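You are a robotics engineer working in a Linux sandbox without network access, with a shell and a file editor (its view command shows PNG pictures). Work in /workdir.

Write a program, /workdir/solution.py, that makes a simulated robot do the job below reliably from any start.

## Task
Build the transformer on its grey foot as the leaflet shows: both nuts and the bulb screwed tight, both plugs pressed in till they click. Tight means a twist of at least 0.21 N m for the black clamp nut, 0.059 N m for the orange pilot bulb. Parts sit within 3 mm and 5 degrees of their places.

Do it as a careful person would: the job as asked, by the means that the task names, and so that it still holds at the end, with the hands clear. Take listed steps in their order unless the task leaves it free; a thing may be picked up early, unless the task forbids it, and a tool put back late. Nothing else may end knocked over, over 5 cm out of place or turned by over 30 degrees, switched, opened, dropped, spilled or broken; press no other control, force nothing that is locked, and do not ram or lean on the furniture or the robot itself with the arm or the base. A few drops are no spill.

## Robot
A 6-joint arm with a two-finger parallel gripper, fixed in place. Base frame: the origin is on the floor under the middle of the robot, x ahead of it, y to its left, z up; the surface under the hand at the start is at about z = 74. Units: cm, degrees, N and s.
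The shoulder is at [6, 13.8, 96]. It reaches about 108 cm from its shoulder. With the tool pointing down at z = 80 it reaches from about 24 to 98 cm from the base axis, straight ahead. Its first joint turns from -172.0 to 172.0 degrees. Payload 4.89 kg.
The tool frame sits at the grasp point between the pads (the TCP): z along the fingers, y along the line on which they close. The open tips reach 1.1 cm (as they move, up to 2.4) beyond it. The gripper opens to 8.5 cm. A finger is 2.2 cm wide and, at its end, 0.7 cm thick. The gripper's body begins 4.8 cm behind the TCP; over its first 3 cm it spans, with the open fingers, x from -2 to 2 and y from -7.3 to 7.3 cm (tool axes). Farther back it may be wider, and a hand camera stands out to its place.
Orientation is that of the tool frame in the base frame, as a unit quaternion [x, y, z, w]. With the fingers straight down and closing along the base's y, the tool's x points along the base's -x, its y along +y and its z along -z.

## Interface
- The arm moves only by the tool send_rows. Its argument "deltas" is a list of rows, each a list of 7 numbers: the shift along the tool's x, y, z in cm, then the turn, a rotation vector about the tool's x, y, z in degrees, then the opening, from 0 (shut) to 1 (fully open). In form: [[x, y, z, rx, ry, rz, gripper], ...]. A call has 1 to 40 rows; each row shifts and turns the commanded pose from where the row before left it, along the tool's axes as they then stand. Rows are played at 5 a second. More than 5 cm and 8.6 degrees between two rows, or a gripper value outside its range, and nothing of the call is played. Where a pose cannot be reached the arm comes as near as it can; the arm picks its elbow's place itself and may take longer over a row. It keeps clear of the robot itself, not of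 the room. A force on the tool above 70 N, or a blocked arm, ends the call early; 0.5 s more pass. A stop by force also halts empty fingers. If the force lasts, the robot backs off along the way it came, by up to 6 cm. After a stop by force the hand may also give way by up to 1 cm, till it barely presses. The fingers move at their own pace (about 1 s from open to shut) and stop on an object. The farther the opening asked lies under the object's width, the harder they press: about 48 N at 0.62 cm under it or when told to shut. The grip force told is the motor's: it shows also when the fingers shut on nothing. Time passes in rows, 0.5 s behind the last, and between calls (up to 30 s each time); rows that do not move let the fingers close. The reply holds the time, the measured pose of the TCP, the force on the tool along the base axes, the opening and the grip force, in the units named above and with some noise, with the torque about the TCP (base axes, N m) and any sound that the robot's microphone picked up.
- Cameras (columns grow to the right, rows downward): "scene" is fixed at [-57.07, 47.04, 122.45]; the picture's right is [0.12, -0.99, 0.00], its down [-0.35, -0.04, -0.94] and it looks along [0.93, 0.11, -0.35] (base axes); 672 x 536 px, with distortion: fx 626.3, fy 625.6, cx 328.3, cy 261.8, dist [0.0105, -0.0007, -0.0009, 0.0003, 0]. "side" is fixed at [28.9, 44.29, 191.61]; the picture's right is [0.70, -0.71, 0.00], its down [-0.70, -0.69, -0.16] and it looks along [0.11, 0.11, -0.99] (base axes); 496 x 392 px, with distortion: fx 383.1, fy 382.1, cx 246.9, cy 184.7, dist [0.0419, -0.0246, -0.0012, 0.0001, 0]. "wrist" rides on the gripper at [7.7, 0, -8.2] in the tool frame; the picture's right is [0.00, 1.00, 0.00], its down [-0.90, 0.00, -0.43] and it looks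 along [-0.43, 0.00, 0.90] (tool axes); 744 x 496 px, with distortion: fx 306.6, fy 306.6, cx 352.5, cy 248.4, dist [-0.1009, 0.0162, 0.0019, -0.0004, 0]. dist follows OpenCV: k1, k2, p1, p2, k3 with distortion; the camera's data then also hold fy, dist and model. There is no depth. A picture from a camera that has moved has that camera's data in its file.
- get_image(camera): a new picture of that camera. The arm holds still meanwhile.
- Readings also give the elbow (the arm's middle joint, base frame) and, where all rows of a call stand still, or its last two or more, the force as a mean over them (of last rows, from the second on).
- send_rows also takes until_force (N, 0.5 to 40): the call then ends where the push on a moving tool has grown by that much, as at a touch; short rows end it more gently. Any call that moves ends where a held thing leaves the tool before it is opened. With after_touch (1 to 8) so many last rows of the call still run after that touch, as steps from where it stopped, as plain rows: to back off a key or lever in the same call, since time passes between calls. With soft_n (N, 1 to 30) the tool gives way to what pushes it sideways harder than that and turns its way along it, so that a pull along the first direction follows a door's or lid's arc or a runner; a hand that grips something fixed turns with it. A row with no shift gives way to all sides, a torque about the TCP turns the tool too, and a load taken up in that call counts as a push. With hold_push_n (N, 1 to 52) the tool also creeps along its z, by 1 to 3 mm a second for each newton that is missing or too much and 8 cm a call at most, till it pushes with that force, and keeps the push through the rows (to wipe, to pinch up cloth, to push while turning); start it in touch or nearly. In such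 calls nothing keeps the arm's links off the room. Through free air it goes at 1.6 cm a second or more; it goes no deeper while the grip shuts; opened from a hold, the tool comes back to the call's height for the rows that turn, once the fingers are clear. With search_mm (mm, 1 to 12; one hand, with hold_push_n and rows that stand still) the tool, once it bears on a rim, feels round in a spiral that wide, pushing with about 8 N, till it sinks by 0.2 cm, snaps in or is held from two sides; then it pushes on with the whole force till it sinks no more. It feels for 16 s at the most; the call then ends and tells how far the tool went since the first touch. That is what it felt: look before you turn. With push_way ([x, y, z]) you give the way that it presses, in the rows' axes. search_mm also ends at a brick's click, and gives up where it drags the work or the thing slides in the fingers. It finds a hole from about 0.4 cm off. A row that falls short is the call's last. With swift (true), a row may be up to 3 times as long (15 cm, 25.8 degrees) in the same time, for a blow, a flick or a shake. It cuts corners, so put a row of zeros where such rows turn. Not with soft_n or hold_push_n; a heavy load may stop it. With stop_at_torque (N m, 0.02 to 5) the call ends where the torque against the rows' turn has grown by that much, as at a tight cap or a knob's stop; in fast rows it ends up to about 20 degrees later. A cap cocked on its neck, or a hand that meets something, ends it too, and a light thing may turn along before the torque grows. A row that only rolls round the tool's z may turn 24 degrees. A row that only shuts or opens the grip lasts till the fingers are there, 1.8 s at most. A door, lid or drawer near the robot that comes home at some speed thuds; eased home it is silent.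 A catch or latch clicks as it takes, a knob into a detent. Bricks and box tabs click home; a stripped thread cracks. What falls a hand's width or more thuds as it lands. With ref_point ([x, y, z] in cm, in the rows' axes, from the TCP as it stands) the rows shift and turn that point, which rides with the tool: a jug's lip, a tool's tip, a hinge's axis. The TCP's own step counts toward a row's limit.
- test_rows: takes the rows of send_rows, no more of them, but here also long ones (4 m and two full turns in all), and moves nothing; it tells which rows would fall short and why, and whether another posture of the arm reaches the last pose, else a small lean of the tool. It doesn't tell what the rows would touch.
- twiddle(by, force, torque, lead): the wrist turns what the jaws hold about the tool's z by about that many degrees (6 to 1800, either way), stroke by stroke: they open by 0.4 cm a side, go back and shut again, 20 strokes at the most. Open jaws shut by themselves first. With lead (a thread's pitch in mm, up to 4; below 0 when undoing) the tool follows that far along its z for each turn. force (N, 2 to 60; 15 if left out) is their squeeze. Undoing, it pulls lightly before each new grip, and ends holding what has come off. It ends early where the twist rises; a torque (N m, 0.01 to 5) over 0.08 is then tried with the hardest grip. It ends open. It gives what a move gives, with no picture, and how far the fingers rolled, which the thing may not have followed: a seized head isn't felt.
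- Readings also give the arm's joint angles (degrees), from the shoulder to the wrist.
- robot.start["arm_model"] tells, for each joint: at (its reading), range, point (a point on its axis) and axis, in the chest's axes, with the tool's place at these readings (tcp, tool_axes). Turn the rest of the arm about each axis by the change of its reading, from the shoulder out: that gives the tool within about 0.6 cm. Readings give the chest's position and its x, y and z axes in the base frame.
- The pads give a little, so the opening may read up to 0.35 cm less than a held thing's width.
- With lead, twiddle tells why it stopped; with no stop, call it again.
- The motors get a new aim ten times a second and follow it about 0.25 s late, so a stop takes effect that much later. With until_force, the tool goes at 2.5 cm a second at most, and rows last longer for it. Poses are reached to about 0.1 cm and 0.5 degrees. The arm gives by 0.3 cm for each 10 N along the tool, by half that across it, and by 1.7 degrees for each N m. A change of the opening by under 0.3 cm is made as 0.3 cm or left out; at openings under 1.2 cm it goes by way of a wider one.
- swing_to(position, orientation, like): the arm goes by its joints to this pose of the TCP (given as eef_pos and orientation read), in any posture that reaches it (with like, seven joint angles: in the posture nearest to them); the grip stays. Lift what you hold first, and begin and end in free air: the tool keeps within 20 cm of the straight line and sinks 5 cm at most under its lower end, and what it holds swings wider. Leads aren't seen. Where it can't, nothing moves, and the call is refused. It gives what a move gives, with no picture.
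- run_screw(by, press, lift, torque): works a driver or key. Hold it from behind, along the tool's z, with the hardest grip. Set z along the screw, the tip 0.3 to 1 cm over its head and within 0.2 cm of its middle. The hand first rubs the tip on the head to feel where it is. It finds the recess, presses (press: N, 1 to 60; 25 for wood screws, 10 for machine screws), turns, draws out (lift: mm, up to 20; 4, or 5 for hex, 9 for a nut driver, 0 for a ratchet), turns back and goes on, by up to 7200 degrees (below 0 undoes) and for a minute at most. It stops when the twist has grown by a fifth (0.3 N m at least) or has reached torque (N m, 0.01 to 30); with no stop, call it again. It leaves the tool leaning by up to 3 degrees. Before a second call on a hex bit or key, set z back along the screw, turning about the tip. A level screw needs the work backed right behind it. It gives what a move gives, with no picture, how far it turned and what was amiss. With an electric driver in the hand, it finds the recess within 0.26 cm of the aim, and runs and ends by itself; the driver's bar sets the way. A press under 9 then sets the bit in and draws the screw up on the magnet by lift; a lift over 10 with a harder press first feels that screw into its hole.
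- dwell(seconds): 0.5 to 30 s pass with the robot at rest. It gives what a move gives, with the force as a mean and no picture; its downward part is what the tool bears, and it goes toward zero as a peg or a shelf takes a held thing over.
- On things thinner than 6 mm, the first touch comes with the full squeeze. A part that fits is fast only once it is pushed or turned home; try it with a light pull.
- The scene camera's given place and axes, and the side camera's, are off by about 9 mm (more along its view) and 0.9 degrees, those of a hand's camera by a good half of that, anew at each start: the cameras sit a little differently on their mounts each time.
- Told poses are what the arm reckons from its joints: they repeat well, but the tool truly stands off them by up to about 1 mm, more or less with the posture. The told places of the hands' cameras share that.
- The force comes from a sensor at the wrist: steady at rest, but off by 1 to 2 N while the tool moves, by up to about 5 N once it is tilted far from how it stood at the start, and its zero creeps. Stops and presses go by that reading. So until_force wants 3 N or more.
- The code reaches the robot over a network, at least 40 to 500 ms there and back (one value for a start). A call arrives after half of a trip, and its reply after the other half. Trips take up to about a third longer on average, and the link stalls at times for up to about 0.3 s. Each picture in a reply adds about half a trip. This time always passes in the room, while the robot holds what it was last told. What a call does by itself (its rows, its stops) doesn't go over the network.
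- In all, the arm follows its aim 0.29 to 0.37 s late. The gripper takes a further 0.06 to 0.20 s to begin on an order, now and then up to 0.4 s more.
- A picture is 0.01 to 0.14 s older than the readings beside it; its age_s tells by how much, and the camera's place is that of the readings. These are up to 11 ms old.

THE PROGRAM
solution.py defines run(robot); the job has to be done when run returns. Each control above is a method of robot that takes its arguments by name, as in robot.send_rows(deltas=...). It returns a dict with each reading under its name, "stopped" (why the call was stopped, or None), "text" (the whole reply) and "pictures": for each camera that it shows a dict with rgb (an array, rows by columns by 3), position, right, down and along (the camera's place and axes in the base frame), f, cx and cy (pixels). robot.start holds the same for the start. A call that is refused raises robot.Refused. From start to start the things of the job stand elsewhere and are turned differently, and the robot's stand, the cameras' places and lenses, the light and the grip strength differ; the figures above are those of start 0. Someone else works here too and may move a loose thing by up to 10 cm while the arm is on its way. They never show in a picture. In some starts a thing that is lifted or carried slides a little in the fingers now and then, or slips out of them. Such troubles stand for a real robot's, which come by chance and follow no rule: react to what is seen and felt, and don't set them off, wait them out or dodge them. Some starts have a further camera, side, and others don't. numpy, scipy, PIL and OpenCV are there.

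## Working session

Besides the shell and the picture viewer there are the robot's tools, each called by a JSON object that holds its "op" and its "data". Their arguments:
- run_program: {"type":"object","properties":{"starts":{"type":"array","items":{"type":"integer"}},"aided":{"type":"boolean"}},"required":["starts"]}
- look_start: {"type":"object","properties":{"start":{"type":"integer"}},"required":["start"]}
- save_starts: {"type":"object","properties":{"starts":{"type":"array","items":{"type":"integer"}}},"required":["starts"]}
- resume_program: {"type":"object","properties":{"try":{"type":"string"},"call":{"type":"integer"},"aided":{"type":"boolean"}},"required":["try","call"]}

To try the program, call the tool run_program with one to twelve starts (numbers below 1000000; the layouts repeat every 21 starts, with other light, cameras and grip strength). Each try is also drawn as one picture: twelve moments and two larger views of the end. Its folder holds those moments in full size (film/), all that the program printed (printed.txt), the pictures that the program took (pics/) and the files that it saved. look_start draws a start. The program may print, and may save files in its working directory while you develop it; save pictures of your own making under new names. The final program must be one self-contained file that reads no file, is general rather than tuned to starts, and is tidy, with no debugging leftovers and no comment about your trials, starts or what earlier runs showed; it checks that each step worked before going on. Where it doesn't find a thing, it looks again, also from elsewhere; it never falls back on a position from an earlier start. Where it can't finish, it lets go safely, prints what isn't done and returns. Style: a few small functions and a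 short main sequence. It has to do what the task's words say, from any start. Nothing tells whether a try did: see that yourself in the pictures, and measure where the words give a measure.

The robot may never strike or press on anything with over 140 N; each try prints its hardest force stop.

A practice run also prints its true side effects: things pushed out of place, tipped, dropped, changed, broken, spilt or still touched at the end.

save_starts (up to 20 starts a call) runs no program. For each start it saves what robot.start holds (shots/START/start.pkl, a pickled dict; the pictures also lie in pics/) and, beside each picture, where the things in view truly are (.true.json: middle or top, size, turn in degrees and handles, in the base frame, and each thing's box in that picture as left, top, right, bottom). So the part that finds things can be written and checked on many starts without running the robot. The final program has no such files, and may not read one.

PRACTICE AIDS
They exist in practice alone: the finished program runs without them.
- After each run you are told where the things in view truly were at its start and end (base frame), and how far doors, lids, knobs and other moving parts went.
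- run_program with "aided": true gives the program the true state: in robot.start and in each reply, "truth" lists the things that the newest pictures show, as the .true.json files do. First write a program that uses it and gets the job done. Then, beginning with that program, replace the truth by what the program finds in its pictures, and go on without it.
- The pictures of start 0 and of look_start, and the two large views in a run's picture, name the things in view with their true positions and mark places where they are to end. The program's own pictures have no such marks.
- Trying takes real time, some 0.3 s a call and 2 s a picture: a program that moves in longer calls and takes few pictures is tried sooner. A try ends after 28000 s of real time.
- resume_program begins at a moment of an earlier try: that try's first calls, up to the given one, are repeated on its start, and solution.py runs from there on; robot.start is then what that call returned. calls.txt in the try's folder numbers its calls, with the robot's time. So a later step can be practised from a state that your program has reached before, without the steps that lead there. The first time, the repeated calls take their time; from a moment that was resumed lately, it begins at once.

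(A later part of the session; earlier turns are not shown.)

```bash
cd /workdir && cat src/d_fit.py src/e_arm.py
```

```text
from c_parts import *

# ---------------------------------------------------------------- pictures, and poses fitted to their edges

MOUNT = shift(7.7, 0, -8.2) @ turn(y=-25.5) @ turn(z=90)


@lru_cache(None)
def hand_body(width):
    return Body(hand_solids(width)[:9])


def sample(image, at, how=cv2.INTER_LINEAR):
    """The image's values at rows of pixel places; 0 outside."""
    return cv2.remap(image, at.astype(np.float32), None, how)


def camera_pose(picture):
    return pose(picture["position"], Rotation.from_matrix(np.array([picture[a] for a in ("right", "down", "along")]).T).as_matrix())


class View:
    """A picture freed of its distortion."""

    def __init__(self, picture, tool, width, fix=np.eye(4)):
        self.pose = camera_pose(picture) @ fix
        self.tool, self.hand = tool, (hand_body(round(width, 1)), tool)
        rows, columns = picture["rgb"].shape[:2]
        self.f, self.centre = picture["f"], np.array([picture["cx"] + 40, picture["cy"] + 20])
        lens = np.array([[self.f, 0, picture["cx"]], [0, picture.get("fy", self.f), picture["cy"]], [0, 0, 1]])
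        ideal = np.array([[self.f, 0, self.centre[0]], [0, self.f, self.centre[1]], [0, 0, 1]])
        x, y = cv2.initUndistortRectifyMap(lens, np.array(picture.get("dist", np.zeros(5)), float), None, ideal,
                                           (columns + 80, rows + 40), cv2.CV_32FC1)
        self.rgb = cv2.remap(np.ascontiguousarray(picture["rgb"]), x, y, cv2.INTER_CUBIC, borderMode=cv2.BORDER_REPLICATE)
        self.valid = np.uint8((x > 2) & (x < columns - 3) & (y > 2) & (y < rows - 3))
        smooth = cv2.GaussianBlur(np.sqrt(self.rgb + np.float32(8)), (0, 0), 0.7)
        self.dx, self.dy = cv2.Sobel(smooth, -1, 1, 0, scale=1 / 8), cv2.Sobel(smooth, -1, 0, 1, scale=1 / 8)

    @property
    def eye(self):
        return self.pose[:3, 3]

    def pixels(self, points):
        seen = (points - self.eye) @ self.pose[:3, :3]
        return seen[..., :2] / np.maximum(seen[..., 2:], 1e-3) * self.f + self.centre

    def paint(self, mask, corners):
        """Clears the mask where a convex solid covers it."""
        depth = (corners - self.eye) @ self.pose[:3, 2] - 1
        near, far = corners[depth <= 0], corners[depth > 0]
        if len(far):
            cuts = far[:, None] + (near - far[:, None]) * (depth[depth > 0, None] / np.subtract.outer(depth[depth > 0], depth[depth <= 0]))[..., None]
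            cv2.fillConvexPoly(mask, cv2.convexHull(np.int32(self.pixels(np.vstack([far, *cuts])))), 0)

    def shows(self, points, blockers=()):
        """Which points lie in the picture with nothing in front of them."""
        shown = sample(self.valid, self.pixels(points)[None], cv2.INTER_NEAREST)[0] > 0
        for (body, T), grown in ((self.hand, 0.12), *((blocker, -0.02) for blocker in blockers)):
            if shown.any():
                shown[shown] = ~body.hides(apply(inv(T), points[shown]), apply(inv(T), self.eye), grown)
        return shown

    def nearest_edges(self, at, normals, reach):
        """How far along each normal an edge lies, in pixels, and how distinct it is."""
        steps = np.arange(-reach - 0.5, reach + 0.6, 0.5)
        line = at[:, None] + steps[:, None] * normals[:, None]
        sideways = normals[:, None, ::-1] * (1, -1)
        slope = sum(sample(self.dx, line + k * sideways) * normals[:, None, :1]
                    + sample(self.dy, line + k * sideways) * normals[:, None, 1:] for k in (-1, 0, 1))
        slope = np.linalg.norm(slope / 3, axis=2)
        before, here, after = slope[:, :-2], slope[:, 1:-1], slope[:, 2:]
        merit = np.where((here >= before) & (here > after), np.sqrt(here) * np.exp(-0.5 * (steps[1:-1] / reach) ** 2), 0)
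        best = np.arange(len(at)), merit.argmax(1)
        offset = steps[1:-1][best[1]] + 0.25 * (before - after)[best] / np.minimum((before - 2 * here + after)[best], -1e-6)
        return np.where(merit[best] > 0, [offset, np.clip((here[best] - 0.06) / 0.2, 0, 1)], 0)


def edge_terms(shape, T, view, reach, blockers):
    """A shape's visible edge points, how their misses change as they move, the misses, and their weights."""
    chosen = shape.outline(apply(inv(T), view.eye))
    chosen = chosen[view.shows(apply(T, shape.edge[chosen]), blockers)] if len(chosen) else chosen
    if not len(chosen):
        return np.zeros((0, 3)), np.zeros((0, 3)), np.zeros(0), np.zeros(0)
    points = apply(T, shape.edge[chosen])
    at = view.pixels(points)
    normals = unit(view.pixels(points + 0.01 * shape.along[chosen] @ T[:3, :3].T) - at)[:, ::-1] * (1, -1)
    slopes = np.stack([dot(view.pixels(points + 0.01 * axis) - at, normals)[:, 0] / 0.01 for axis in np.eye(3)], 1)
    return points, slopes, *view.nearest_edges(at, normals, reach)


def leverage(points, slopes, T):
    """How the misses change as the points shift along and turn about the axes of T."""
    return np.c_[slopes @ T[:3, :3], np.radians(np.cross(points - T[:3, 3], slopes)) @ T[:3, :3]]


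def nudge(x):
    return shift(*x[:3]) @ turn(*x[3:])


def fit(shape, guess, views, spread, blockers=(), reaches=(5, 3, 2, 1.5), axes=np.eye(3), slack=np.full(6, 1e-6)):
    """Draws a pose onto the edges in the views.

    spread tells how far it may stray from the guess along and about the axes, slack how far the camera may
    be off its place. Gives the pose, the share of its edges that were found, and the camera's correction.
    """
    pivot, x = pose(apply(guess, shape.middle), axes), np.zeros(12)
    stiffness = np.r_[spread, slack] ** -2.0
    T, cameras = guess, [view.pose for view in views]
    for reach in reaches:
        terms = [edge_terms(shape, T, view, reach, blockers) for view in views]
        J = np.vstack([np.c_[leverage(points, slopes, pivot), -leverage(points, slopes, view.pose)]
                       for (points, slopes, _, _), view in zip(terms, views)])
        misses, weights = (np.concatenate([term[i] for term in terms]) for i in (2, 3))
        step = np.zeros(12)
        for _ in range(6):
            trust = weights / (1 + ((misses - J @ step) / (0.25 * reach + 0.1)) ** 2)
            step = np.linalg.solve(J.T * trust @ J + np.diag(stiffness), J.T @ (trust * misses) - stiffness * x)
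        x += step
        T = pivot @ nudge(x[:6]) @ inv(pivot) @ guess
        for view, camera in zip(views, cameras):
            view.pose = camera @ nudge(x[6:])
    return T, (weights * (np.abs(misses - J @ step) < 1)).sum() / (len(weights) + 5), nudge(x[6:])


def best_fit(shape, guesses, views, spread, blockers, axes=np.eye(3), reaches=(6, 4, 3, 2, 1.5)):
    """The pose that fits best, and its share of edges; among about equal ones, that nearest to the first guess."""
    middle = shift(*shape.middle)
    fits = [fit(shape, T, views, spread, blockers, reaches, axes)[:2] for T in guesses]
    return max(fits, key=lambda found: found[1] - np.dot(gap(found[0] @ middle, guesses[0] @ middle), (0.25, 0.012)) / shape.radius)


def around(T, step):
    """A pose and its eight neighbours in the ground plane."""
    return [T @ shift(x, y) for x in (0, -step, step) for y in (0, -step, step)]
from d_fit import *

# ---------------------------------------------------------------- the arm

SHOULDER = np.array([6.0, 0.0, 96.0])
UPPER_ARM, FOREARM, WRIST = 42.5, 39.2, (13.35, 10.0, 24.2)
LOWEST, HIGHEST = np.array([[-100, -90, 1, -60, 15, -168], [118, 105, 156, 265, 165, 168]])
BALLS = np.array([7.5] * 2 + [4.8] * 19)
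OPEN, BENT = 8.52, 11.0      # the full opening, and the least bend that plans leave in the elbow


def upright_plane(q1):
    """Directions along and across the plane in which the arm works."""
    c, s, o = np.cos(q1), np.sin(q1), np.zeros_like(q1)
    return np.concatenate([c, s, o], -1), np.concatenate([-s, c, o], -1)


def joints_for(tools):
    """Joint angles for tool poses; the elbow reads 0 where the arm is too short."""
    x, z, wrist = tools[..., :3, 0], tools[..., :3, 2], tools[..., :3, 3] - WRIST[2] * tools[..., :3, 2] - SHOULDER
    east, north = wrist[..., :1], wrist[..., 1:2]
    q1 = np.arctan2(north, east) - np.arcsin(np.minimum(WRIST[0] / np.hypot(east, north), 1))
    ahead, across = upright_plane(q1)
    link = unit(np.cross(z, across))
    far, high = (dot(wrist - WRIST[1] * link, axis) for axis in (ahead, UP))
    q3 = np.arccos(np.clip((far ** 2 + high ** 2 - UPPER_ARM ** 2 - FOREARM ** 2) / (2 * UPPER_ARM * FOREARM), -1, 1))
    q2 = np.arctan2(far, high) - np.arctan2(FOREARM * np.sin(q3), UPPER_ARM + FOREARM * np.cos(q3))
    q4 = q2 + q3 + np.arctan2(dot(link, UP), dot(link, ahead))
    q6 = np.arctan2(dot(x, np.cross(link, z)), -dot(x, link))
    return np.degrees(np.concatenate([q1, q2, q3, q4, np.arccos(np.clip(dot(z, across), -1, 1)), q6], -1))


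def posture(joints):
    """Tool poses for rows of joint angles, and the middles of balls that cover the arm."""
    q1, q2, q3, q4, q5, q6 = np.radians(joints).T[..., None]
    ahead, across = upright_plane(q1)
    elbow = SHOULDER + UPPER_ARM * (np.sin(q2) * ahead + np.cos(q2) * UP)
    end = elbow + FOREARM * (np.sin(q2 + q3) * ahead + np.cos(q2 + q3) * UP)
    link = np.cos(q4 - q2 - q3) * ahead + np.sin(q4 - q2 - q3) * UP
    wrist = end + WRIST[0] * across + WRIST[1] * link
    z = np.cos(q5) * across + np.sin(q5) * np.cross(across, link)
    x = np.sin(q6) * np.cross(link, z) - np.cos(q6) * link
    tools = np.tile(np.eye(4), (len(x), 1, 1))
    tools[:, :3] = np.stack([x, np.cross(z, x), z, wrist + WRIST[2] * z], -1)
    balls = [elbow + 13 * across, elbow, *(elbow + (end - elbow) * share for share in np.linspace(0.1, 1, 10)),
             *(end + step * across for step in (-2, 3, 7, 11)), *(wrist - step * link for step in (11, 7, 3, -1)), wrist - 2 * z]
    return tools, np.stack(balls, 1)


def allowed(joints):
    """Within the joints' ranges and clear of the robot's own mast."""
    return ((joints > LOWEST) & (joints < HIGHEST)).all(-1) & (joints[..., 1] > -5 - 0.27 * (102 - joints[..., 0]))


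def sweep(a, b):
    """Joint angles in small steps from a to b."""
    return np.linspace(a, b, 2 + int(np.max(np.abs(b - a) / (2, 2, 3, 4, 4, 8))))


class Arm:
    def __init__(self, robot):
        self.robot, self.reading, self.opening = robot, robot.start, OPEN
        self.error, self.mounts = np.eye(4), []

    @property
    def told(self):
        return pose(self.reading["eef_pos"], Rotation.from_quat(self.reading["orientation"]).as_matrix())

    @property
    def pose(self):
        return self.told @ self.error

    def picture(self):
        """A picture of the hand's camera. From here on the tool's pose is reckoned so that it agrees with the camera's."""
        picture = self.robot.get_image(camera="wrist")["pictures"]["wrist"]
        self.mounts.append(inv(self.told) @ camera_pose(picture))
        self.error = self.mounts[-1] @ inv(np.mean(self.mounts[:20], axis=0))
        return picture

    @property
    def width(self):
        return self.reading["gripper_width"]

    def grips(self):
        return self.width > 1 and self.reading["grip_force"] > 5

    def call(self, control, **arguments):
        self.reading = getattr(self.robot, control)(**arguments)
        return self.reading

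    def rows(self, start, poses, pace=1.0):
        """Rows through the poses; at pace 1 they are as long as the robot takes them."""
        poses = [start, *poses]
        lengths = [np.max(np.divide(gap(a, b), (4.6 * pace, 8 * pace))) + 1e-6 for a, b in zip(poses, poses[1:])]
        marks = np.cumsum([0, *lengths])
        places = np.interp(np.linspace(0, marks[-1], int(marks[-1]) + 2), marks, range(len(poses)))
        path = [blend(poses[int(p)], poses[min(int(p) + 1, len(poses) - 1)], p % 1) for p in places]
        return [[*(inv(a) @ b)[:3, 3], *turn_between(a, b)] for a, b in zip(path, path[1:])]

    def play(self, rows, **options):
        """Sends rows; tells whether all of them ran."""
        for i in range(0, len(rows), 40):
            deltas = [[*map(float, row), float(np.clip(self.opening / OPEN, 0, 1))] for row in rows[i:i + 40]]
            reading = self.call("send_rows", deltas=deltas, **options)
            if reading["stopped"] or any(key.startswith("out of reach") for key in reading):
                return False
        return True

    def move(self, *poses, pace=1.0, rest=1, **options):
        return self.play(self.rows(self.pose, poses, pace) + [[0] * 6] * rest, **options)

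    def go(self, *poses, **options):
        if not self.move(*poses, **options):
            raise Trouble(f"the arm stopped on its way: {self.reading['stopped'] or 'out of reach'}")

    def set_fingers(self, opening):
        self.opening = opening
        self.play([[0] * 6] * 2)
```

```bash
cd /workdir && cat src/f_world.py src/g_find.py
```

```text
from e_arm import *

# ---------------------------------------------------------------- free space and plans

WALLS = [block((-150, 150), (12, 30), (0, 120)), block((64.5, 90), (-120, 30), (0, 120)),
         block((-150, 150), (-25.5, 30), (63.5, 120)), block((-150, 150), (9, 30), (50, 120))]
PROP = np.array([(x, y, z) for x in (-21, 21) for y, z in ((-9.65, 0), (4.4, 26.5), (9.7, 0))])
ROOM = Body([*WALLS, PROP])                             # walls, cupboard and leaflet, in the leaflet's axes
TIGHT_ROOM = Body([*WALLS, PROP * (0.87, 1, 1)])        # the same where the leaflet's edge may be brushed
APPROACH, MOST_LEAN = 5.0, 68


@lru_cache(None)
def hand_points(width):
    """Points on the hand at this opening, each with the room it needs."""
    points = []
    for i, corners in enumerate(hand_solids(width)):
        hull, (step, room) = ConvexHull(corners), ((0.8, 0.12), (1.3, 0.35), (1.9, 0.8))[(i > 1) + (i > 7)]
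        points += [(*p, room) for p, _ in Shape.hull_skin(hull, step)] + [(*p, room) for p in corners[hull.vertices]]
        if i < 2:
            points += [(*e[0], room) for e in Shape.hull_edges(hull, 0.5)]
    return np.array(points)


def load_points(thing, grasp):
    """Points on a held thing, in the tool's axes, each with the room it needs."""
    points = apply(inv(grasp), np.vstack([thing.shape.corners[::4], thing.shape.edge[::6]]))
    return np.c_[points, np.full(len(points), 0.2)]


def lowest(tools, points):
    return (tools[:, 2, :3] @ points[:, :3].T - points[:, 3]).min(1) + tools[:, 2, 3]


def room_at(places, needs, obstacles):
    spare = np.minimum(places[..., 2] - BENCH - needs, 2)
    needs = np.broadcast_to(needs, spare.shape)
    for body, T in obstacles:
        local = apply(inv(T), places)
        near = (np.abs(local - body.middle) < body.half + 2 + needs[..., None]).all(-1)
        if near.any():
            spare[near] = np.minimum(spare[near], body.distance(local[near]) - needs[near])
    return spare.min(-1)


def room_for(tools, points, obstacles):
    """The room to spare, up to 2 cm, for the arm and the points that ride with the tool; below 0 out of reach."""
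    joints = joints_for(tools)
    spare = np.full(len(tools), -1.0)
    able = allowed(joints)
    if able.any():
        places = points[:, :3] @ tools[able, :3, :3].transpose(0, 2, 1) + tools[able, None, :3, 3]
        spare[able] = np.min([room_at(places, points[:, 3], obstacles), room_at(posture(joints[able])[1], BALLS, obstacles),
                              np.maximum((joints[able, 2] - BENT) / 4, -0.5)], axis=0)
    return spare


def route(start, goal, points, obstacles, floor):
    """Poses of a short free way that keeps above the floor except at its ends; None if there is none."""
    ends = joints_for(np.array([start, goal]))
    steps = [*itertools.product((3, 6, 10, 15, 21), (0,), (0,)), *itertools.product((8, 16), (14,), (-50, 0, 50))]
    above = [moved(T, UP * rise - heading(bearing(T[:3, 3]) + way) * pull) for T in (start, goal) for rise, pull, way in steps]
    upright = [(q1, q2, q3, q2 + q3, 90, q6) for q1, *_, q6 in ends for q2, q3 in ((-2, 108), (-4, 122), (12, 104))]
    stops = np.vstack([joints_for(np.array(above)), upright])
    stops = np.vstack([ends, stops[room_for(posture(stops)[0], points, obstacles) > 0.5]])
    places = posture(stops)[0][:, :3, 3]
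    costs = (np.abs(stops[:, None] - stops) / (4, 5, 8, 8, 8, 8)).max(-1) + np.linalg.norm(places[:, None] - places, axis=2) / 5 + 1
    at_ends = np.clip(room_for(np.array([start, goal]), points, obstacles), -0.9, 0.6)

    @lru_cache(None)
    def leg(i, j):
        tools = posture(sweep(stops[i], stops[j]))[0][1:]
        away = tools[:, None, :3, 3] - places[:2]
        needed = np.minimum((at_ends - 0.05 + 0.2 * np.linalg.norm(away, axis=2)).min(1), 1.5)
        low = (lowest(tools, points) < floor) & (np.linalg.norm(away[..., :2], axis=2).min(1) > 5)
        return None if low.any() or (room_for(tools, points, obstacles) < needed).any() else tools

    while True:
        before, way = dijkstra(costs, indices=0, return_predecessors=True)[1], [1]
        if before[1] < 0:
            return None
        while way[0]:
            way.insert(0, before[way[0]])
        blocked = next((pair for pair in zip(way, way[1:]) if leg(*pair) is None), None)
        if blocked is None:
            return [T for pair in zip(way, way[1:]) for T in leg(*pair)][:-1] + [goal]
        costs[blocked] = 0


@dataclass(eq=False)
class Grasp:
    pose: np.ndarray        # of the tool, in the thing's axes
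    width: float
    opening: float
    cost: float


@lru_cache(None)
def grasps(thing, scant):
    """Ways to hold a thing: from any side of a grip, deep or shallow, the fingers opened wide or barely.

    The scant ones are many more and take it by as little as an edge.
    """
    bites = [(1.1, 0, 0), (0.7, 0, 0.1), (0.4, 0, 0.5), (0, 0, 1.5), (-0.3, 0, 3)]
    bites += [(bite, side * (1.1 - bite), cost) for bite, cost in ((0.55, 0.7), (0.35, 1.4)) for side in (1, -1)]
    angles, twists, spares = np.arange(0, 360, 7.5), (0,), ((1.6, 0), (0.7, 1))
    if scant:
        bites = [(bite, aside, 0) for bite in (0.6, 0, -0.3, -0.6) for aside in (-1, -0.5, 0, 0.5, 1)]
        angles, twists, spares = np.arange(0, 360, 3.75), (0, -7.5, 7.5), ((0.6, 0),)
    pad = np.array(list(itertools.product(np.linspace(-0.95, 0.95, 11), (0,), np.linspace(-2.05, -0.15, 11))))
    dent, found = min(0.2, thing.squeeze / 4), []
    for (rank, (point, closing, width)), twist, angle, side in itertools.product(enumerate(thing.grips), twists, angles, (1, -1)):
        along = X if closing[2] else UP
        grip = pose(point) @ turn(z=twist) @ pose(axes=np.c_[np.cross(side * closing, along), side * closing, along]) @ turn(y=angle)
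        for (bite, aside, cost), (spare, risk) in itertools.product(bites, spares):
            tool, points = grip @ shift(aside, 0, bite - 1.1 - 0.94 * finger_drop(width)), hand_points(width + spare)
            touch = min(np.sum(thing.shape.distance(apply(grip, pad + (aside, y, bite))) < 0) for y in (width / 2 - dent, dent - width / 2))
            if touch >= (7 if scant else 11) and (thing.shape.distance(apply(tool, points[:, :3])) > points[:, 3]).all():
                found.append(Grasp(tool, width, width + spare, cost + risk + (abs(point[0]) + rank + abs(twist)) / 10 + scant * 36 / touch))
    return found


def holds(grasp, places, lean):
    """(cost, index) of the places at which the arm reaches a thing by this grasp within the lean, cheapest first."""
    tools = places @ grasp.pose
    leans = slant(-tools[:, :3, 2])
    if leans.min() > lean:
        return []
    joints = joints_for(tools)
    able = (leans <= lean) & allowed(joints) & (joints[:, 2] > BENT) & (lowest(tools, hand_points(grasp.width)) > BENCH)
    costs = (leans / 45) ** 2 + (joints[:, 5] / 250) ** 2 + (slant(tools[:, :3, 1]) - 90) ** 2 / 400 + 14 / joints[:, 2].clip(1)
    return sorted((costs[i], i) for i in np.flatnonzero(able))


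def hidden(point, tool, obstacles):
    """Whether something stands between the hand's camera and a point."""
    return any(body.hides(apply(inv(T), [point]), apply(inv(T), (tool @ MOUNT)[:3, 3]))[0] for body, T in obstacles)


def plans(thing, starts, goals, lean, obstacles, scant=False):
    """Ways to take a thing from one of the starts to one of the goals, best first: (grasp, start, goal)."""
    places = np.array([T @ twin for T in (*starts, *goals) for twin in thing.twins])
    count = len(thing.twins) * len(starts)

    def drawback(grasp, i):
        tool, middle, lift = places[i] @ grasp.pose, apply(places[i], thing.shape.middle), UP * (2.5 + thing.entry * (i >= count))
        if any(np.linalg.norm(tool[:3, 3] - place) < 0.7 for place in thing.missed):
            return np.inf
        nearing = np.array([tool @ shift(z=-back) for back in (0, 2, APPROACH)])
        for tools, width in ((nearing, grasp.opening), (np.array([tool, moved(tool, lift)]), grasp.width)):
            if room_for(tools, hand_points(width), obstacles).min() < 0:
                return np.inf
        if i < count:
            return 0.5 * hidden(middle, nearing[-1], obstacles)
        return 1.5 * hidden(middle + lift - 2 * UP, moved(tool, lift - 2 * UP), obstacles)

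    queue, rated = [], set()
    for grasp in grasps(thing, scant) if goals else ():
        picks = holds(grasp, places[:count], MOST_LEAN)
        puts = picks and [(2 * cost, count + i) for cost, i in holds(grasp, places[count:], lean)]
        if puts:
            own = grasp.cost + thing.failures * CHANCE.random()
            heapq.heappush(queue, (own + picks[0][0] + puts[0][0], id(grasp), own, grasp, picks, puts))
    while queue and len(rated) < 4000:
        *_, own, grasp, picks, puts = heapq.heappop(queue)
        options = next((options for options in (puts, picks) if (grasp, options[0][1]) not in rated), None)
        if options:
            cost, i = options.pop(0)
            rated.add((grasp, i))
            bisect.insort(options, (cost + drawback(grasp, i), i))
        else:
            yield grasp, places[picks.pop(0)[1]], places[puts[0][1]]
        if picks and picks[0][0] + puts[0][0] < np.inf:
            heapq.heappush(queue, (own + picks[0][0] + puts[0][0], id(grasp), own, grasp, picks, puts))


def detours(thing, spot, goals, obstacles):
    """Ways to put a thing down on the spot so that it can go to a goal from there."""
    for up in thing.rests:
        places = [resting(thing, up, spot, yaw) for yaw in range(0, 360, 30)]
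        onward = {start.tobytes(): start for _, start, _ in itertools.islice(plans(thing, places, goals, thing.lean, obstacles), 40)}
        yield from itertools.islice(plans(thing, [thing.pose], [*onward.values()], MOST_LEAN, obstacles), 4)


def fetches(thing, spot, obstacles):
    """Ways to bring a thing to the spot at all, lying as it best can."""
    for (scant, room), up in itertools.product(((False, ROOM), (True, ROOM), (True, TIGHT_ROOM)), thing.rests):
        places = [resting(thing, up, spot, yaw) for yaw in range(0, 360, 30)]
        yield from itertools.islice(plans(thing, [thing.pose], places, MOST_LEAN, [(room, obstacles[0][1]), *obstacles[1:]], scant), 4)


def resting(thing, up, spot, yaw):
    """The pose of a thing that lies on a spot with this direction of it up."""
    T = turn(z=yaw) @ pose(axes=Rotation.align_vectors([UP], [up])[0].as_matrix())
    middle, lowest = apply(T, thing.shape.middle), apply(T, thing.shape.corners)[:, 2].min()
    return moved(T, spot - np.r_[middle[:2], lowest])


def settled(thing):
    """A thing's pose, laid flat where it differs from that by less than pictures can tell."""
    ups = np.array([(thing.pose @ twin)[:3, :3] @ up for twin in thing.twins for up in thing.rests])
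    up, middle = ups[slant(ups).argmin()], shift(*thing.middle)
    if np.radians(slant(up)) * thing.shape.radius > 0.2 or thing.name == "bulb":
        return thing.pose
    return middle @ turn(*np.degrees(np.cross(up, UP))) @ inv(middle) @ thing.pose


def plane(T, xs, ys):
    """A grid of points in the ground plane of a pose."""
    return apply(T, np.stack(np.meshgrid(xs, ys, 0, indexing="ij"), -1)[:, :, 0])


def free_spot(obstacles, leaflet, near, whim=0):
    """A bare place on the bench within easy reach; whim varies the choice."""
    spots = plane(leaflet, range(-44, 45, 2), range(-52, -20, 2)).reshape(-1, 3) * (1, 1, 0) + BENCH * UP
    corners = [apply(T, body.skin)[:, :2] for body, T in obstacles[1:]]
    room = np.minimum(cKDTree(np.vstack(corners)).query(spots[:, :2])[0], 13) + whim * CHANCE.random(len(spots))
    x, y, _ = (spots - SHOULDER).T
    strain = np.abs(np.hypot(x, y) - 56) / 5 + (np.abs(np.degrees(np.arctan2(y, x)) - 22) - 90).clip(0)
    return spots[np.argmax(room - strain - np.linalg.norm(spots - near, axis=1) / 25)]


def viewpoints(point, distance, here, earlier):
    """Tool poses from which the hand's camera sees a point; near ones with a fresh line of sight come first."""
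    outward, sight = bearing(point - SHOULDER), np.array([-np.sin(np.radians(20)), 0, np.cos(np.radians(20))])
    leans = [(0, 0), (0, -20), *itertools.product((-45, 0, 45), (20, 40))]
    tools = np.array([pose(point) @ turn(z=outward + way) @ turn(y=180 - lean) @ turn(z=roll) @ pose(-MOUNT[:3, 3] - distance * sight)
                      for way, lean in leans for roll in range(0, 360, 30)])
    lines = unit((tools @ MOUNT)[:, :3, 3] - point)
    costs = np.abs(joints_for(tools) - joints_for(here)).max(1) / 100 + (slant(lines) / 45) ** 2 + slant(-tools[:, :3, 2]) / 60
    for view in earlier:
        costs += 4 * np.clip(1 - np.linalg.norm(lines - unit(view.eye - point), axis=1) / 0.6, 0, 1)
    return tools[np.argsort(costs)]
from f_world import *

# ---------------------------------------------------------------- finding things in pictures

# Brightness, warmth and purple tint, all as logarithms against the bench: (middle, spread).
COLOURS = {"bench": ((-0.05, 0, 0), (0.27, 0.045, 0.016)), "wood": ((-0.1, 0.57, -0.04), (0.3, 0.09, 0.022)),
           "grey": ((-0.6, -0.09, -0.02), (0.35, 0.05, 0.022)), "iron": ((-0.3, 0.02, 0.022), (0.4, 0.08, 0.015)),
           "black": ((-1.2, 0.04, 0.01), (0.35, 0.1, 0.035)), "white": ((0.35, 0.09, 0.003), (0.3, 0.05, 0.016)),
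           "steel": ((0.1, 0.06, 0.016), (0.3, 0.06, 0.015)), "brass": ((-0.15, 1.0, -0.23), (0.4, 0.25, 0.08)),
           "blue": ((-0.55, -0.85, 0.1), (0.4, 0.22, 0.06)), "red": ((-0.85, 1.05, 0.45), (0.35, 0.2, 0.09)),
           "copper": ((-0.75, 1.2, 0.03), (0.35, 0.25, 0.06)), "yellow": ((0, 1.45, -0.47), (0.4, 0.25, 0.11)),
           "orange": ((-0.1, 1.3, -0.08), (0.3, 0.25, 0.09))}
SIDES = np.array([heading(137.508 * i) * np.sqrt(1 - z * z) + z * UP for i, z in enumerate(np.linspace(-0.99, 0.99, 110))])


def density(tones, colour):
    middle, spread = np.float32(COLOURS[colour])
    return (1 + (((tones - middle) / spread) ** 2).sum(-1) / 6) ** -4 / spread.prod()


class Clues:
    """The colours and edges in a view, less what the hand and the known things cover."""

    def __init__(self, view, ground, known):
        self.view, self.open = view, view.valid.copy()
        for body, T in (view.hand, *known):
            for hull in body.hulls:
                view.paint(self.open, apply(T, hull.points[hull.vertices]))
        self.open = cv2.erode(self.open, np.ones((5, 5)))
        at = view.pixels(ground)[None]
        logs = np.log(sample(view.rgb, at)[sample(self.open, at, cv2.INTER_NEAREST) > 0] + 8.0).reshape(-1, 3)
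        self.mix = np.float32([[0, 1, 0.5], [1, 0, -1], [0, -1, 0.5]])
        tones = np.vstack([logs @ self.mix, [(4.8, -0.07, -0.01)] * 5])
        self.bench = np.float32([np.median(tones[:, 0]), *np.median(tones[np.abs(tones[:, 1] + 0.07) < 0.2, 1:], axis=0)])

    def maps(self, colours, box):
        """Within a box of the picture: the edges as doubled angles, and the likeness (-1 to 1) to each colour."""
        view, shown = self.view, np.float32(self.open[box][..., None])
        tones = np.log(cv2.GaussianBlur(view.rgb[box] + np.float32(8), (0, 0), 0.9)) @ self.mix - self.bench
        ground = sum(density(tones, c) for c in ("bench", "wood") if c not in colours) + 0.6
        likeness = np.stack([2 / (1 + ground / density(tones, c)) - 1 for c in colours], -1)
        dx, dy = view.dx[box], view.dy[box]
        edges = np.stack([(dx * dx - dy * dy).sum(2), (2 * dx * dy).sum(2)], -1)
        return edges / (np.linalg.norm(edges, axis=2, keepdims=True) + 0.05) * shown, likeness * shown


@lru_cache(None)
def aspects(shape, count=48):
    """For each side of a shape: even samples of the edges and of the skin that show, and how much there is of each."""
    def even(chosen, weights):
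        return chosen[np.searchsorted(np.cumsum(weights), (np.arange(count) + 0.5) / count * weights.sum())], weights.sum()

    rows = []
    for side in SIDES:
        eye = shape.middle + side * (25 + shape.radius)
        edge, skin = shape.outline(eye), shape.face(eye)
        skin = skin if len(skin) else np.arange(1)
        rows.append((*even(edge, np.linalg.norm(np.cross(shape.along[edge], side), axis=1)),
                     *even(skin, np.maximum(shape.normal[skin] @ side, 0.01))))
    edge, length, skin, area = map(np.array, zip(*rows))
    return edge, length / length.mean(), skin, area / area.mean()


class Judge:
    """Rates many poses of a shape at once, all near one spot."""

    def __init__(self, shape, clues, spot, reach):
        self.shape, self.pivot, self.patches = shape, shape.skin.mean(0), []
        colours, self.channel = np.unique(shape.colour, return_inverse=True)
        around = spot + (shape.radius + reach) * SIDES
        shown = {c: sample(c.open, c.view.pixels(spot + shape.radius * 0.6 * SIDES)[None]).mean() for c in clues}
        clues = sorted((c for c in clues if shown[c] > 0.3), key=lambda c: np.linalg.norm(c.view.eye - spot) / shown[c])[:5]
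        self.witnesses = sum(shown[c] for c in clues) + 0.2
        for clue in clues:
            at = np.clip(clue.view.pixels(around), 0, clue.open.shape[::-1]).astype(int)
            corner, end = at.min(0), at.max(0)
            self.patches.append((clue.view, corner, clue.maps(list(colours), np.s_[corner[1]:end[1], corner[0]:end[0]]),
                                 clue.view.f / np.linalg.norm(clue.view.eye - spot)))

    def focus(self, blur):
        """Blurs the maps by so many cm."""
        self.blurred = []
        for view, corner, maps, scale in self.patches:
            width = max(blur * scale, 0.8)
            step = max(width / 1.5, 1)
            small = (cv2.resize(m, None, fx=1 / step, fy=1 / step, interpolation=cv2.INTER_AREA) for m in maps)
            edges, likeness = (cv2.GaussianBlur(m, (0, 0), width / step) for m in small)
            self.blurred.append((view, corner, step, edges * np.float32(np.hypot(1, width / 1.5) ** 0.8), likeness))

    def rate(self, places, axes):
        """The pivot stands at the places, turned to the axes."""
        shape, (edge, length, skin, area), total = self.shape, aspects(self.shape), 0
        for view, corner, step, edges, likeness in self.blurred:
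            side = (np.einsum("nij,ni->nj", axes, view.eye - places) @ SIDES.T).argmax(1)
            turned, offset = np.float32(axes.transpose(0, 2, 1) @ view.pose[:3, :3]), np.float32((places - view.eye) @ view.pose[:3, :3])

            def seen(points):
                points = np.float32(points - self.pivot) @ turned + offset[:, None]
                flat = points[..., :2] / np.maximum(points[..., 2:], 1)
                return flat, (flat * view.f + np.float32(view.centre - corner + 0.5)) / step - 0.5

            flat, at = seen(shape.edge[edge[side]])
            along = np.float32(shape.along)[edge[side]] @ turned
            u, v = (along[..., i] - flat[..., i] * along[..., 2] for i in (0, 1))
            found = sample(edges, at)
            total += length[side] * ((found[..., 0] * (v * v - u * u) - found[..., 1] * 2 * u * v) / (u * u + v * v + 1e-6)).mean(1)
            found = sample(likeness, seen(shape.skin[skin[side]])[1]).reshape(*at.shape[:2], -1)
            total += 0.7 * area[side] * np.take_along_axis(found, self.channel[skin[side]][..., None], 2).mean((1, 2))
        return total / self.witnesses


def improve(judge, places, axes, blurs, loose, brood=24):
    """Lets each pose climb by random steps while the maps come into focus; gives them with their ratings, best first."""
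    count, sway = len(places), (1, 1, 0.7 * loose, 0.8 * loose, 0.8 * loose, 1)
    for blur in blurs:
        judge.focus(blur)
        for _ in range(4):
            steps = CHANCE.normal(size=(count, brood, 6)) * sway * blur * np.linspace(0, 1.2, brood)[:, None]
            steps = (steps * (CHANCE.random(steps.shape) < 0.6)).reshape(-1, 6)
            turns = Rotation.from_rotvec(steps[:, 3:] * 2 / judge.shape.radius).as_matrix()
            places, axes = places.repeat(brood, 0) + steps[:, :3], turns @ axes.repeat(brood, 0)
            low = places[:, 2] + (axes[:, 2] @ (judge.shape.corners[::2] - judge.pivot).T).min(1) - BENCH
            ratings = judge.rate(places, axes) - 0.1 * np.maximum(-low - 0.1, low - 1.9).clip(0) + 0.1 * axes[:, 2, 2].clip(-1, 0)
            best = ratings.reshape(count, brood).argmax(1) + brood * np.arange(count)
            places, axes, ratings = places[best], axes[best], ratings[best]
    order = np.argsort(-ratings)
    return places[order], axes[order], ratings[order]


def search(thing, clues, spot, yaws, thorough, count=2500):
    """The rating and the pose of the best match for a thing near a spot, turned within a range of yaws."""
    shape, loose = thing.shape, bool(thing.grips)
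    reach, coarse = 0.5 + 0.4 * shape.radius, 0.12 + 0.09 * shape.radius
    judge = Judge(shape, clues, spot, 2 * reach)
    if not judge.patches:
        return -1, None
    lying = np.array([resting(thing, up, np.zeros(3), 0) for up in thing.rests[:1] * 2 + thing.rests])
    lying = lying[CHANCE.integers(len(lying), size=count)]
    tilts = CHANCE.normal(size=(count, 3)) * (20, 20, 0) * CHANCE.random((count, 1)) * loose
    axes = (Rotation.from_rotvec(tilts, True) * Rotation.from_rotvec(CHANCE.uniform(*yaws, (count, 1)) * UP, True)).as_matrix() @ lying[:, :3, :3]
    places = spot + CHANCE.normal(size=(count, 3)) * reach / 2
    places[:, 2] = BENCH + 0.9 * CHANCE.random(count) * loose - (axes[:, 2] @ (shape.corners - judge.pivot).T).min(1)
    judge.focus(coarse)
    best = np.argsort(-judge.rate(places, axes))[:30]
    if thing.pose is not None and np.linalg.norm(apply(thing.pose, judge.pivot) - spot) < 2 * reach:
        places[best[-1]], axes[best[-1]] = apply(thing.pose, judge.pivot), thing.pose[:3, :3]
    blurs = np.geomspace(coarse, 0.06 + 0.02 * shape.radius, 4)
    places, axes, ratings = improve(judge, places[best], axes[best], blurs, loose)
    if thorough:
        others = Rotation.create_group("O" if loose else "C4" if np.ptp(yaws) > 180 else "C1").as_matrix()
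        places, axes, ratings = improve(judge, np.vstack([places[:6], [places[0]] * len(others)]),
                                        np.vstack([axes[:6], axes[0] @ others]), blurs[[1, 1, 2, 3, 3]], loose)
    return ratings[0], pose(places[0], axes[0]) @ pose(-judge.pivot)


def likely_spots(thing, clues, grid, count):
    """The places on a grid where most of the views show a thing's colours."""
    shape = thing.shape
    colour = max(set(shape.colour), key=lambda c: np.sum(shape.colour == c) * (c != "copper"))
    places = grid + UP * (0.45 + apply(resting(thing, thing.rests[0], np.zeros(3), 0), shape.skin)[:, 2].mean())
    votes, voters = 0, 0.7
    for clue in clues:
        at, shown = clue.view.pixels(places), clue.open[::2, ::2]
        likeness = clue.maps([colour], np.s_[::2, ::2])[1][..., 0]
        votes, voters = votes + sample(likeness + shown, at / 2), voters + sample(shown, at / 2)
    size = shape.radius / np.linalg.norm(grid[0, 0] - grid[0, 1])
    votes = ndimage.gaussian_filter(votes / voters, size / 4)
    peaks = (votes == ndimage.maximum_filter(votes, int(size) + 2)) & (votes > 0.3 * votes.max())
    return places[peaks][np.argsort(-votes[peaks])[:count]]


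def find(thing, clues, grid, blockers, count=4, yaws=(0, 360)):
    """Looks for a thing over a grid of places. Gives how sure it is (about 1 at best) and the pose."""
    spread = (0.5, 0.5, 0.5, 10, 10, 10) if thing.grips else (2, 2, 0.2, 0.3, 0.3, 5)

    def trial(spot, thorough):
        rating, T = search(thing, clues, spot, yaws, thorough)
        if rating <= 0:
            return 0, None, spot
        T, share, _ = fit(thing.shape, T, [clue.view for clue in clues], spread, blockers, (3, 2, 2, 1.5)[not thorough:])
        return min(rating, 1.5) * share, T, spot

    trials = sorted((trial(spot, False) for spot in likely_spots(thing, clues, grid, count)), key=lambda t: -t[0])
    trials += [trial(spot, True) for merit, _, spot in trials[:2] if merit > 0.6 * trials[0][0]]
    return max(trials, key=lambda t: t[0], default=(0, None))[:2]


def find_leaflet(clues, guess, step):
    """Where the leaflet stands, within 12 steps of the guess: its lower rim is brighter than what lies around it."""
    slope = unit(PROP[1] - PROP[0])
    rim = [(PROP[0] + x * X, slope) for x in np.linspace(1, 41, 12)]
    rim += [(PROP[i] + h * slope, inward) for i, inward in ((0, X), (3, -X)) for h in np.linspace(1, 14, 8)]
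    pairs = np.array([point + side * (0.3 + 0.6 * step) * inward for point, inward in rim for side in (1, -1)])
    poses = np.array([guess @ shift(x * step, y * step) @ turn(z=angle * step)
                      for x, y, angle in itertools.product(range(-12, 13), range(-12, 13), range(-8, 9, 2))])
    places, votes, voters = pairs @ poses[:, :3, :3].transpose(0, 2, 1) + poses[:, None, :3, 3], 0, 0
    for clue in clues:
        at, blank = clue.view.pixels(places), cv2.morphologyEx(cv2.blur(clue.view.rgb[..., 2], (3, 3)), cv2.MORPH_CLOSE, np.ones((15, 15)))
        shown, bright = sample(clue.open, at), np.log(sample(blank, at) + 8.0)
        shown = shown[:, ::2] * shown[:, 1::2]
        votes, voters = votes + (np.clip((bright[:, ::2] - bright[:, 1::2]) / 0.3, -1, 1) * shown).sum(1), voters + shown.sum(1)
    shares = votes / (voters + 10)
    if shares.max() < 0.4:
        raise Trouble("the leaflet is not to be seen")
    return poses[shares.argmax()]


def calibrate(foot, clues):
    """Tells from views of the foot how the camera is off its told place. Gives the foot's pose, the edge share and that."""
    shape, views, seen = foot.shape, [clue.view for clue in clues], []
    for clue in clues:
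        T = search(foot, [clue], apply(foot.pose, shape.middle), bearing(foot.pose[:3, 0]) + np.array([-10, 10]), True)[1]
        T, share, _ = fit(shape, foot.pose if T is None else T, [clue.view], (1, 1, 1, 2, 2, 3), (), (7, 5, 3, 2))
        seen.append((share ** 2, clue.view.pixels(apply(T, shape.corners[::8]))))

    def misses(x):
        corners = apply(foot.pose @ shift(*x[6:8]) @ turn(z=x[8]), shape.corners[::8])
        return np.ravel([weight * (view.pixels(apply(view.pose @ inv(view.pose @ nudge(x[:6])), corners)) - at)
                         for view, (weight, at) in zip(views, seen)])

    x = least_squares(lambda x: np.r_[misses(x), x], np.zeros(9), loss="soft_l1").x
    for view in views:
        view.pose = view.pose @ nudge(x[:6])
    T, share, fix = fit(shape, foot.pose @ shift(*x[6:8]) @ turn(z=x[8]), views, (1, 1, 0.08, 0.05, 0.05, 3), (), (4, 3, 2, 1.5, 1.5),
                        slack=(0.5, 0.5, 0.8, 1, 1, 1))
    return T, share, nudge(x[:6]) @ fix


def work_bearing(picture):
    """In which direction from the shoulder the scene camera shows the wooden boards."""
    view = View(picture, np.eye(4), OPEN)
    bearings = np.arange(-100, 140, 2)
    at = view.pixels(np.array([[r * heading(b) + (*SHOULDER[:2], BENCH) for b in bearings] for r in range(36, 100, 2)]))
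    red, green, blue = (sample(view.rgb, at) + 1.0).transpose(2, 0, 1)
    wood = (red > 1.35 * blue) & (green > 1.15 * blue) & (sample(view.valid, at) > 0)
    if not wood.any():
        raise Trouble("the boards are not to be seen")
    return np.percentile(bearings[wood.nonzero()[1]], [3, 97]).mean()
```

```bash
cd /workdir && cat src/h_cell.py
```

```text
from g_find import *

# ---------------------------------------------------------------- moving and looking

CLEAREST = ["blue coil", "red coil", "plug", "bulb", "saddle", "nut", "bar", "holder", "core", "yoke"]


def covers(base, point):
    """Whether a point lies over the foot or a board."""
    return (np.abs(apply(inv(base.pose), point)[:2]) < base.shape.half[:2]).all()


def patch(spot, reach, step=0.5):
    """A grid on the bench around a spot."""
    return plane(pose((*spot[:2], BENCH)), *[np.arange(-reach, reach, step)] * 2)


def raised(thing):
    """Whether a thing is held up by a seat or a stand."""
    return thing.pose is not None and (apply(thing.pose, thing.shape.corners)[:, 2].min() > BENCH + 1.6
                                       or bool(thing.stands) and slant(thing.pose[:3, 2]) < 15)


class Cell:
    """The robot and what it knows of the things around it."""

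    def __init__(self, robot):
        self.arm = Arm(robot)
        self.foot, self.parts = make_kit()
        self.leaflet, self.boards = Thing("leaflet", ROOM), make_boards()
        self.fix = np.eye(4)        # how the hand's camera is off its told place
        self.held = None
        self.gripped = self.in_hand = None      # its pose in the tool's axes: as it looks in pictures, and as it is taken to be
        self.felt = np.zeros(3)                 # what a touch has added to that

    def things(self, *skip):
        return [t for t in (self.foot, *self.parts, *self.boards) if t.pose is not None and t not in (self.held, *skip)]

    def obstacles(self, *skip):
        """Shapes with their poses, the room's first."""
        return [(t.shape, t.pose) for t in (self.leaflet, *self.things(*skip)) if t.pose is not None]

    def points(self, opening=None):
        """The points that ride with the tool."""
        hand = hand_points(round(self.arm.width if opening is None else opening, 1))
        return np.vstack([hand, load_points(self.held, inv(self.in_hand))]) if self.held else hand

    def way_to(self, goal, opening=None):
        tallest = max([2 * p.shape.half[2] for p in self.parts if not p.built and p is not self.held], default=0)
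        return route(self.arm.pose, goal, self.points(opening), self.obstacles(), BENCH + 1.5 + tallest)

    def travel(self, goal):
        way = self.way_to(goal)
        if way is None:
            raise Trouble("no free way")
        self.arm.go(*way, rest=2)

    def look(self):
        picture = self.arm.picture()
        return View(picture, self.arm.pose, self.arm.width, self.fix)

    def look_at(self, point, distance, earlier=(), target=None):
        """Takes a picture of a point, from another side than the earlier views."""
        point = np.r_[point[:2], max(point[2], BENCH + 0.5)]
        for farther, blockers in (*((farther, self.obstacles(target)) for farther in (0, 7, 16)), (7, ())):
            tools = viewpoints(point, distance + farther, self.arm.pose, earlier)
            for tool in tools[room_for(tools, self.points(), self.obstacles()) > 1.5][:25]:
                way = not hidden(point + UP, tool, blockers) and self.way_to(tool)
                if way:
                    self.arm.go(*way, rest=2)
                    return self.look()
        raise Trouble("no place to look from")

    def ground(self):
        return plane(self.leaflet.pose, range(-50, 60, 2), range(-54, 6, 2)).reshape(-1, 3)

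    def clues(self, views, *skip):
        """What the views show besides the known things."""
        known = self.obstacles(*skip, *self.boards)
        return [Clues(view, self.ground(), known) for view in views], known

    def spot_furniture(self, views, ahead):
        """Places the boards, the leaflet behind them and the foot between them."""
        ground = np.array([apply(ahead, r * heading(b)) for r in range(45, 76, 2) for b in range(-45, 46, 2)])
        known = []

        def spot(thing, grid, least):
            merit, T = find(thing, [Clues(view, ground, known) for view in views], grid, known)
            if merit < least:
                raise Trouble(f"the {thing.name} is not to be seen")
            known.append((thing.shape, T))
            return pose((*T[:2, 3], BENCH)) @ turn(z=bearing(T[:3, 0]))

        planks = [spot(board, plane(ahead, range(25, 110), range(-70, 70)), 0.25) for board in self.boards]
        left, right = sorted(planks, key=lambda T: -(inv(ahead) @ T)[1, 3])
        yaw = bearing(right[:3, 3] - left[:3, 3])
        between = pose((left[:3, 3] + right[:3, 3]) / 2) @ turn(z=yaw)
        for board, T in zip(self.boards, (left, right)):
            board.pose = T @ turn(z=180 * (T[:3, 0] @ between[:3, 0] < 0))
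        self.leaflet.pose = find_leaflet([Clues(view, ground, ()) for view in views], between @ shift(y=27), 1)
        known.append((Body([PROP]), self.leaflet.pose))
        self.foot.pose = spot(self.foot, plane(between, range(-25, 26), range(-25, 20)), 0.2)

    def find_furniture(self):
        """Finds the leaflet, the foot and the boards; the foot also shows how the camera sits on the hand."""
        ahead = pose((*SHOULDER[:2], BENCH)) @ turn(z=work_bearing(self.arm.robot.start["pictures"]["scene"]))
        views = []
        for sides in ((28, 0, -28), (-45, -14, 14, 45)):
            for side in sides:
                self.travel(ahead @ turn(z=side) @ shift(52, 0, 30) @ turn(y=160))
                views.append(self.look())
            try:
                self.spot_furniture(views, ahead)
                break
            except Trouble:
                if len(views) > 3:
                    raise
        close = []
        for distances in ((30, 30, 30, 22, 22), (36, 26, 26)):
            for distance in distances:
                close.append(self.look_at(self.foot.pose[:3, 3] + 4 * UP, distance, close[-3:], self.foot))
            self.foot.pose, share, fix = calibrate(self.foot, self.clues(close, self.foot)[0])
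            self.fix = self.fix @ fix
            for view in views:
                view.pose = view.pose @ fix
            if share > 0.55:
                break
        else:
            raise Trouble("the views of the foot do not agree")
        views += close
        for step in (1, 0.25):
            self.leaflet.pose = find_leaflet([Clues(view, self.ground(), ()) for view in views], self.leaflet.pose, step)
        for board in self.boards:
            board.pose = best_fit(board.shape, around(board.pose, 1.5), views, (2, 2, 0.03, 0.1, 0.1, 3),
                                  self.obstacles(board)[1:], reaches=(8, 5, 3, 2))[0]
        return views

    def seek(self, thing, views, grid, count):
        """Looks for a loose part beside the known things, or else on the foot; gives how sure it is, and the pose."""
        clues, known = self.clues(views, thing)
        found = find(thing, clues, grid, known, count)
        if found[0] < 0.3:
            merit, T = find(thing, self.clues(views, thing, self.foot)[0], grid + 1.8 * UP, self.obstacles(thing), count)
            found = (merit, T) if merit > 0.45 else found
        return found

    def survey(self, views=()):
        """Looks over the whole bench for the loose parts."""
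        views, wanted = list(views), [p for p in self.parts if not p.built and not raised(p)]
        for x, y in ((-15, -45), (-45, -45), (-42, -15), (-15, -15), (15, -15), (42, -15), (45, -45), (15, -45)):
            try:
                views.append(self.look_at(apply(self.leaflet.pose, (x, y, 9)), 27, target=self.foot))
            except Trouble as trouble:
                print(f"No view of one place: {trouble}.")
        grid = plane(self.leaflet.pose, np.arange(-62, 63, 0.7), np.arange(-58, 10, 0.7))
        for thing in wanted:
            thing.pose = None
        for thing in sorted(wanted, key=lambda t: CLEAREST.index(t.name)):
            merit, T = self.seek(thing, views, grid, 4)
            thing.pose = T if merit > 0.25 else None

    def close_ups(self, thing, farther=0, earlier=()):
        views = list(earlier)
        for _ in range(2):
            views.append(self.look_at(thing.middle, 17 + thing.shape.radius + farther, views, thing))
        return views[-2:]

    def refit(self, thing, views, spread=(0.3, 0.3, 0.3, 5, 5, 5)):
        """Corrects a thing's pose a little; gives the share of its edges that show there."""
        if thing.name == "bulb" and slant(thing.pose[:3, 2]) < 15:      # little but its glass shows, which tells no tilt
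            x, y, z = apply(thing.pose, 2.2 * UP) - 2.2 * UP
            parked = z < BENCH + 1.5
            thing.pose = shift(x, y, BENCH + thing.stands[0][2, 3] if parked else z) @ turn(z=bearing(thing.pose[:3, 0]))
            spread = np.minimum(spread, (1, 1, 0.001 if parked else 1, 0.01, 0.01, 0.01))
        thing.pose, share, _ = fit(thing.shape, thing.pose, views, spread, self.obstacles(thing)[1:], (4, 3, 2, 1.5))
        return share

    def glimpse(self, bulb, view):
        """The pose of the bulb by one view alone, taken to lie flat on a board or on the bench; None if it does not show so."""
        merit, T = self.seek(bulb, [view], patch(bulb.middle, 8), 1)
        if merit < 0.25 or slant(T[:3, 2]) < 45:
            return None
        sight, radius = apply(T, bulb.shape.middle) - view.eye, bulb.shape.half[0]
        high, low = (view.eye + sight * (BENCH + floor + radius - view.eye[2]) / sight[2] - radius * UP for floor in (0.9, 0))
        T = resting(bulb, X, high if any(covers(board, high) for board in self.boards) else low, bearing(-T[:3, 2]))
        return fit(bulb.shape, T, [view], (0.3, 0.3, 0.01, 0.01, 0.01, 5), self.obstacles(bulb)[1:])[0]

    def watch(self, bulb, view, lead):
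        """Tells by a second view from the same place whether the bulb moves; if so, takes it to be where it is so many seconds on."""
        since, first = self.arm.reading["clock"], self.glimpse(bulb, view)
        if first is not None:
            seconds = self.arm.call("dwell", seconds=3)["clock"] - since
            second = self.glimpse(bulb, self.look())
        way = np.zeros(3) if first is None or second is None else (second - first)[:3] @ (*bulb.shape.middle, 1) * (1, 1, 0)
        print("watch", first is not None and (round(seconds, 1), apply(first, bulb.shape.middle)), way)  # dbg
        bulb.moving = np.linalg.norm(way) > 0.15
        if bulb.moving:
            bulb.pose = moved(second, way * lead / seconds)
        return bulb.moving

    def locate(self, thing):
        """Finds a loose part anew from two sides, close up, and again if it has moved; gives the views."""
        misses, vain = 0, []
        for _ in range(8):
            if thing.pose is None or misses == 3:
                self.survey()
            if thing.pose is None:
                break
            spot, views = thing.middle, self.close_ups(thing, 9 * (misses == 1), vain[-4:])
            if raised(thing) and self.refit(thing, views) > 0.6:
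                return views
            merit, T = self.seek(thing, views, patch(spot, 16), 2)
            print("locate", thing.name, round(merit, 2), T is not None and apply(T, thing.shape.middle) - spot)  # dbg
            if merit < 0.3:
                misses, vain, thing.pose = misses + 1, vain + views, resting(thing, thing.rests[0], np.r_[spot[:2], BENCH], 0)
                continue
            thing.pose, sunk = T, apply(T, thing.shape.corners)[:, 2].min() < BENCH - 0.35
            if thing.name == "bulb" and self.watch(thing, views[-1], 20):
                return views
            if not sunk and np.linalg.norm(thing.middle - spot) < 3:
                self.refit(thing, views)
                return views
        raise Trouble(f"the {thing.name} is not to be found")

    def follow(self, base):
        """Checks whether the foot or the board with the stands has been moved, with all that it carries."""
        before, views = base.pose, []
        for _ in range(4):
            views.append(self.look_at(base.middle, 28, views, base))
        riders = {part: inv(before) @ part.pose for part in (base, *self.parts) if part is base or raised(part) and covers(base, part.middle)}

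        def put(T):
            for thing, seat in riders.items():
                thing.pose = T @ seat

        def fitted(T):
            put(T)
            return fit(base.shape, T, views, (0.5, 0.5, 0.02, 0.02, 0.02, 2), self.obstacles(base)[1:])[:2]

        T, share = fitted(before)
        print("follow", base.name, round(share, 2), np.array(gap(before, T)))  # dbg
        if share < 0.55:
            clues, known = self.clues(views, *riders)
            rough = find(base, clues, patch(base.middle, 14, 1), known, yaws=bearing(before[:3, 0]) + np.array([-50, 50]))[1]
            starts = [before] if rough is None else [before, pose((*rough[:2, 3], before[2, 3])) @ turn(z=bearing(rough[:3, 0]))]
            T, share = max((fitted(guess) for start in starts for guess in around(start, 0.8)), key=lambda found: found[1])
            print("follow wide", round(share, 2), np.array(gap(before, T)))  # dbg
        put(T if share > 0.45 and np.dot(gap(before, T), (1, 0.1)) > 0.2 else before)
```

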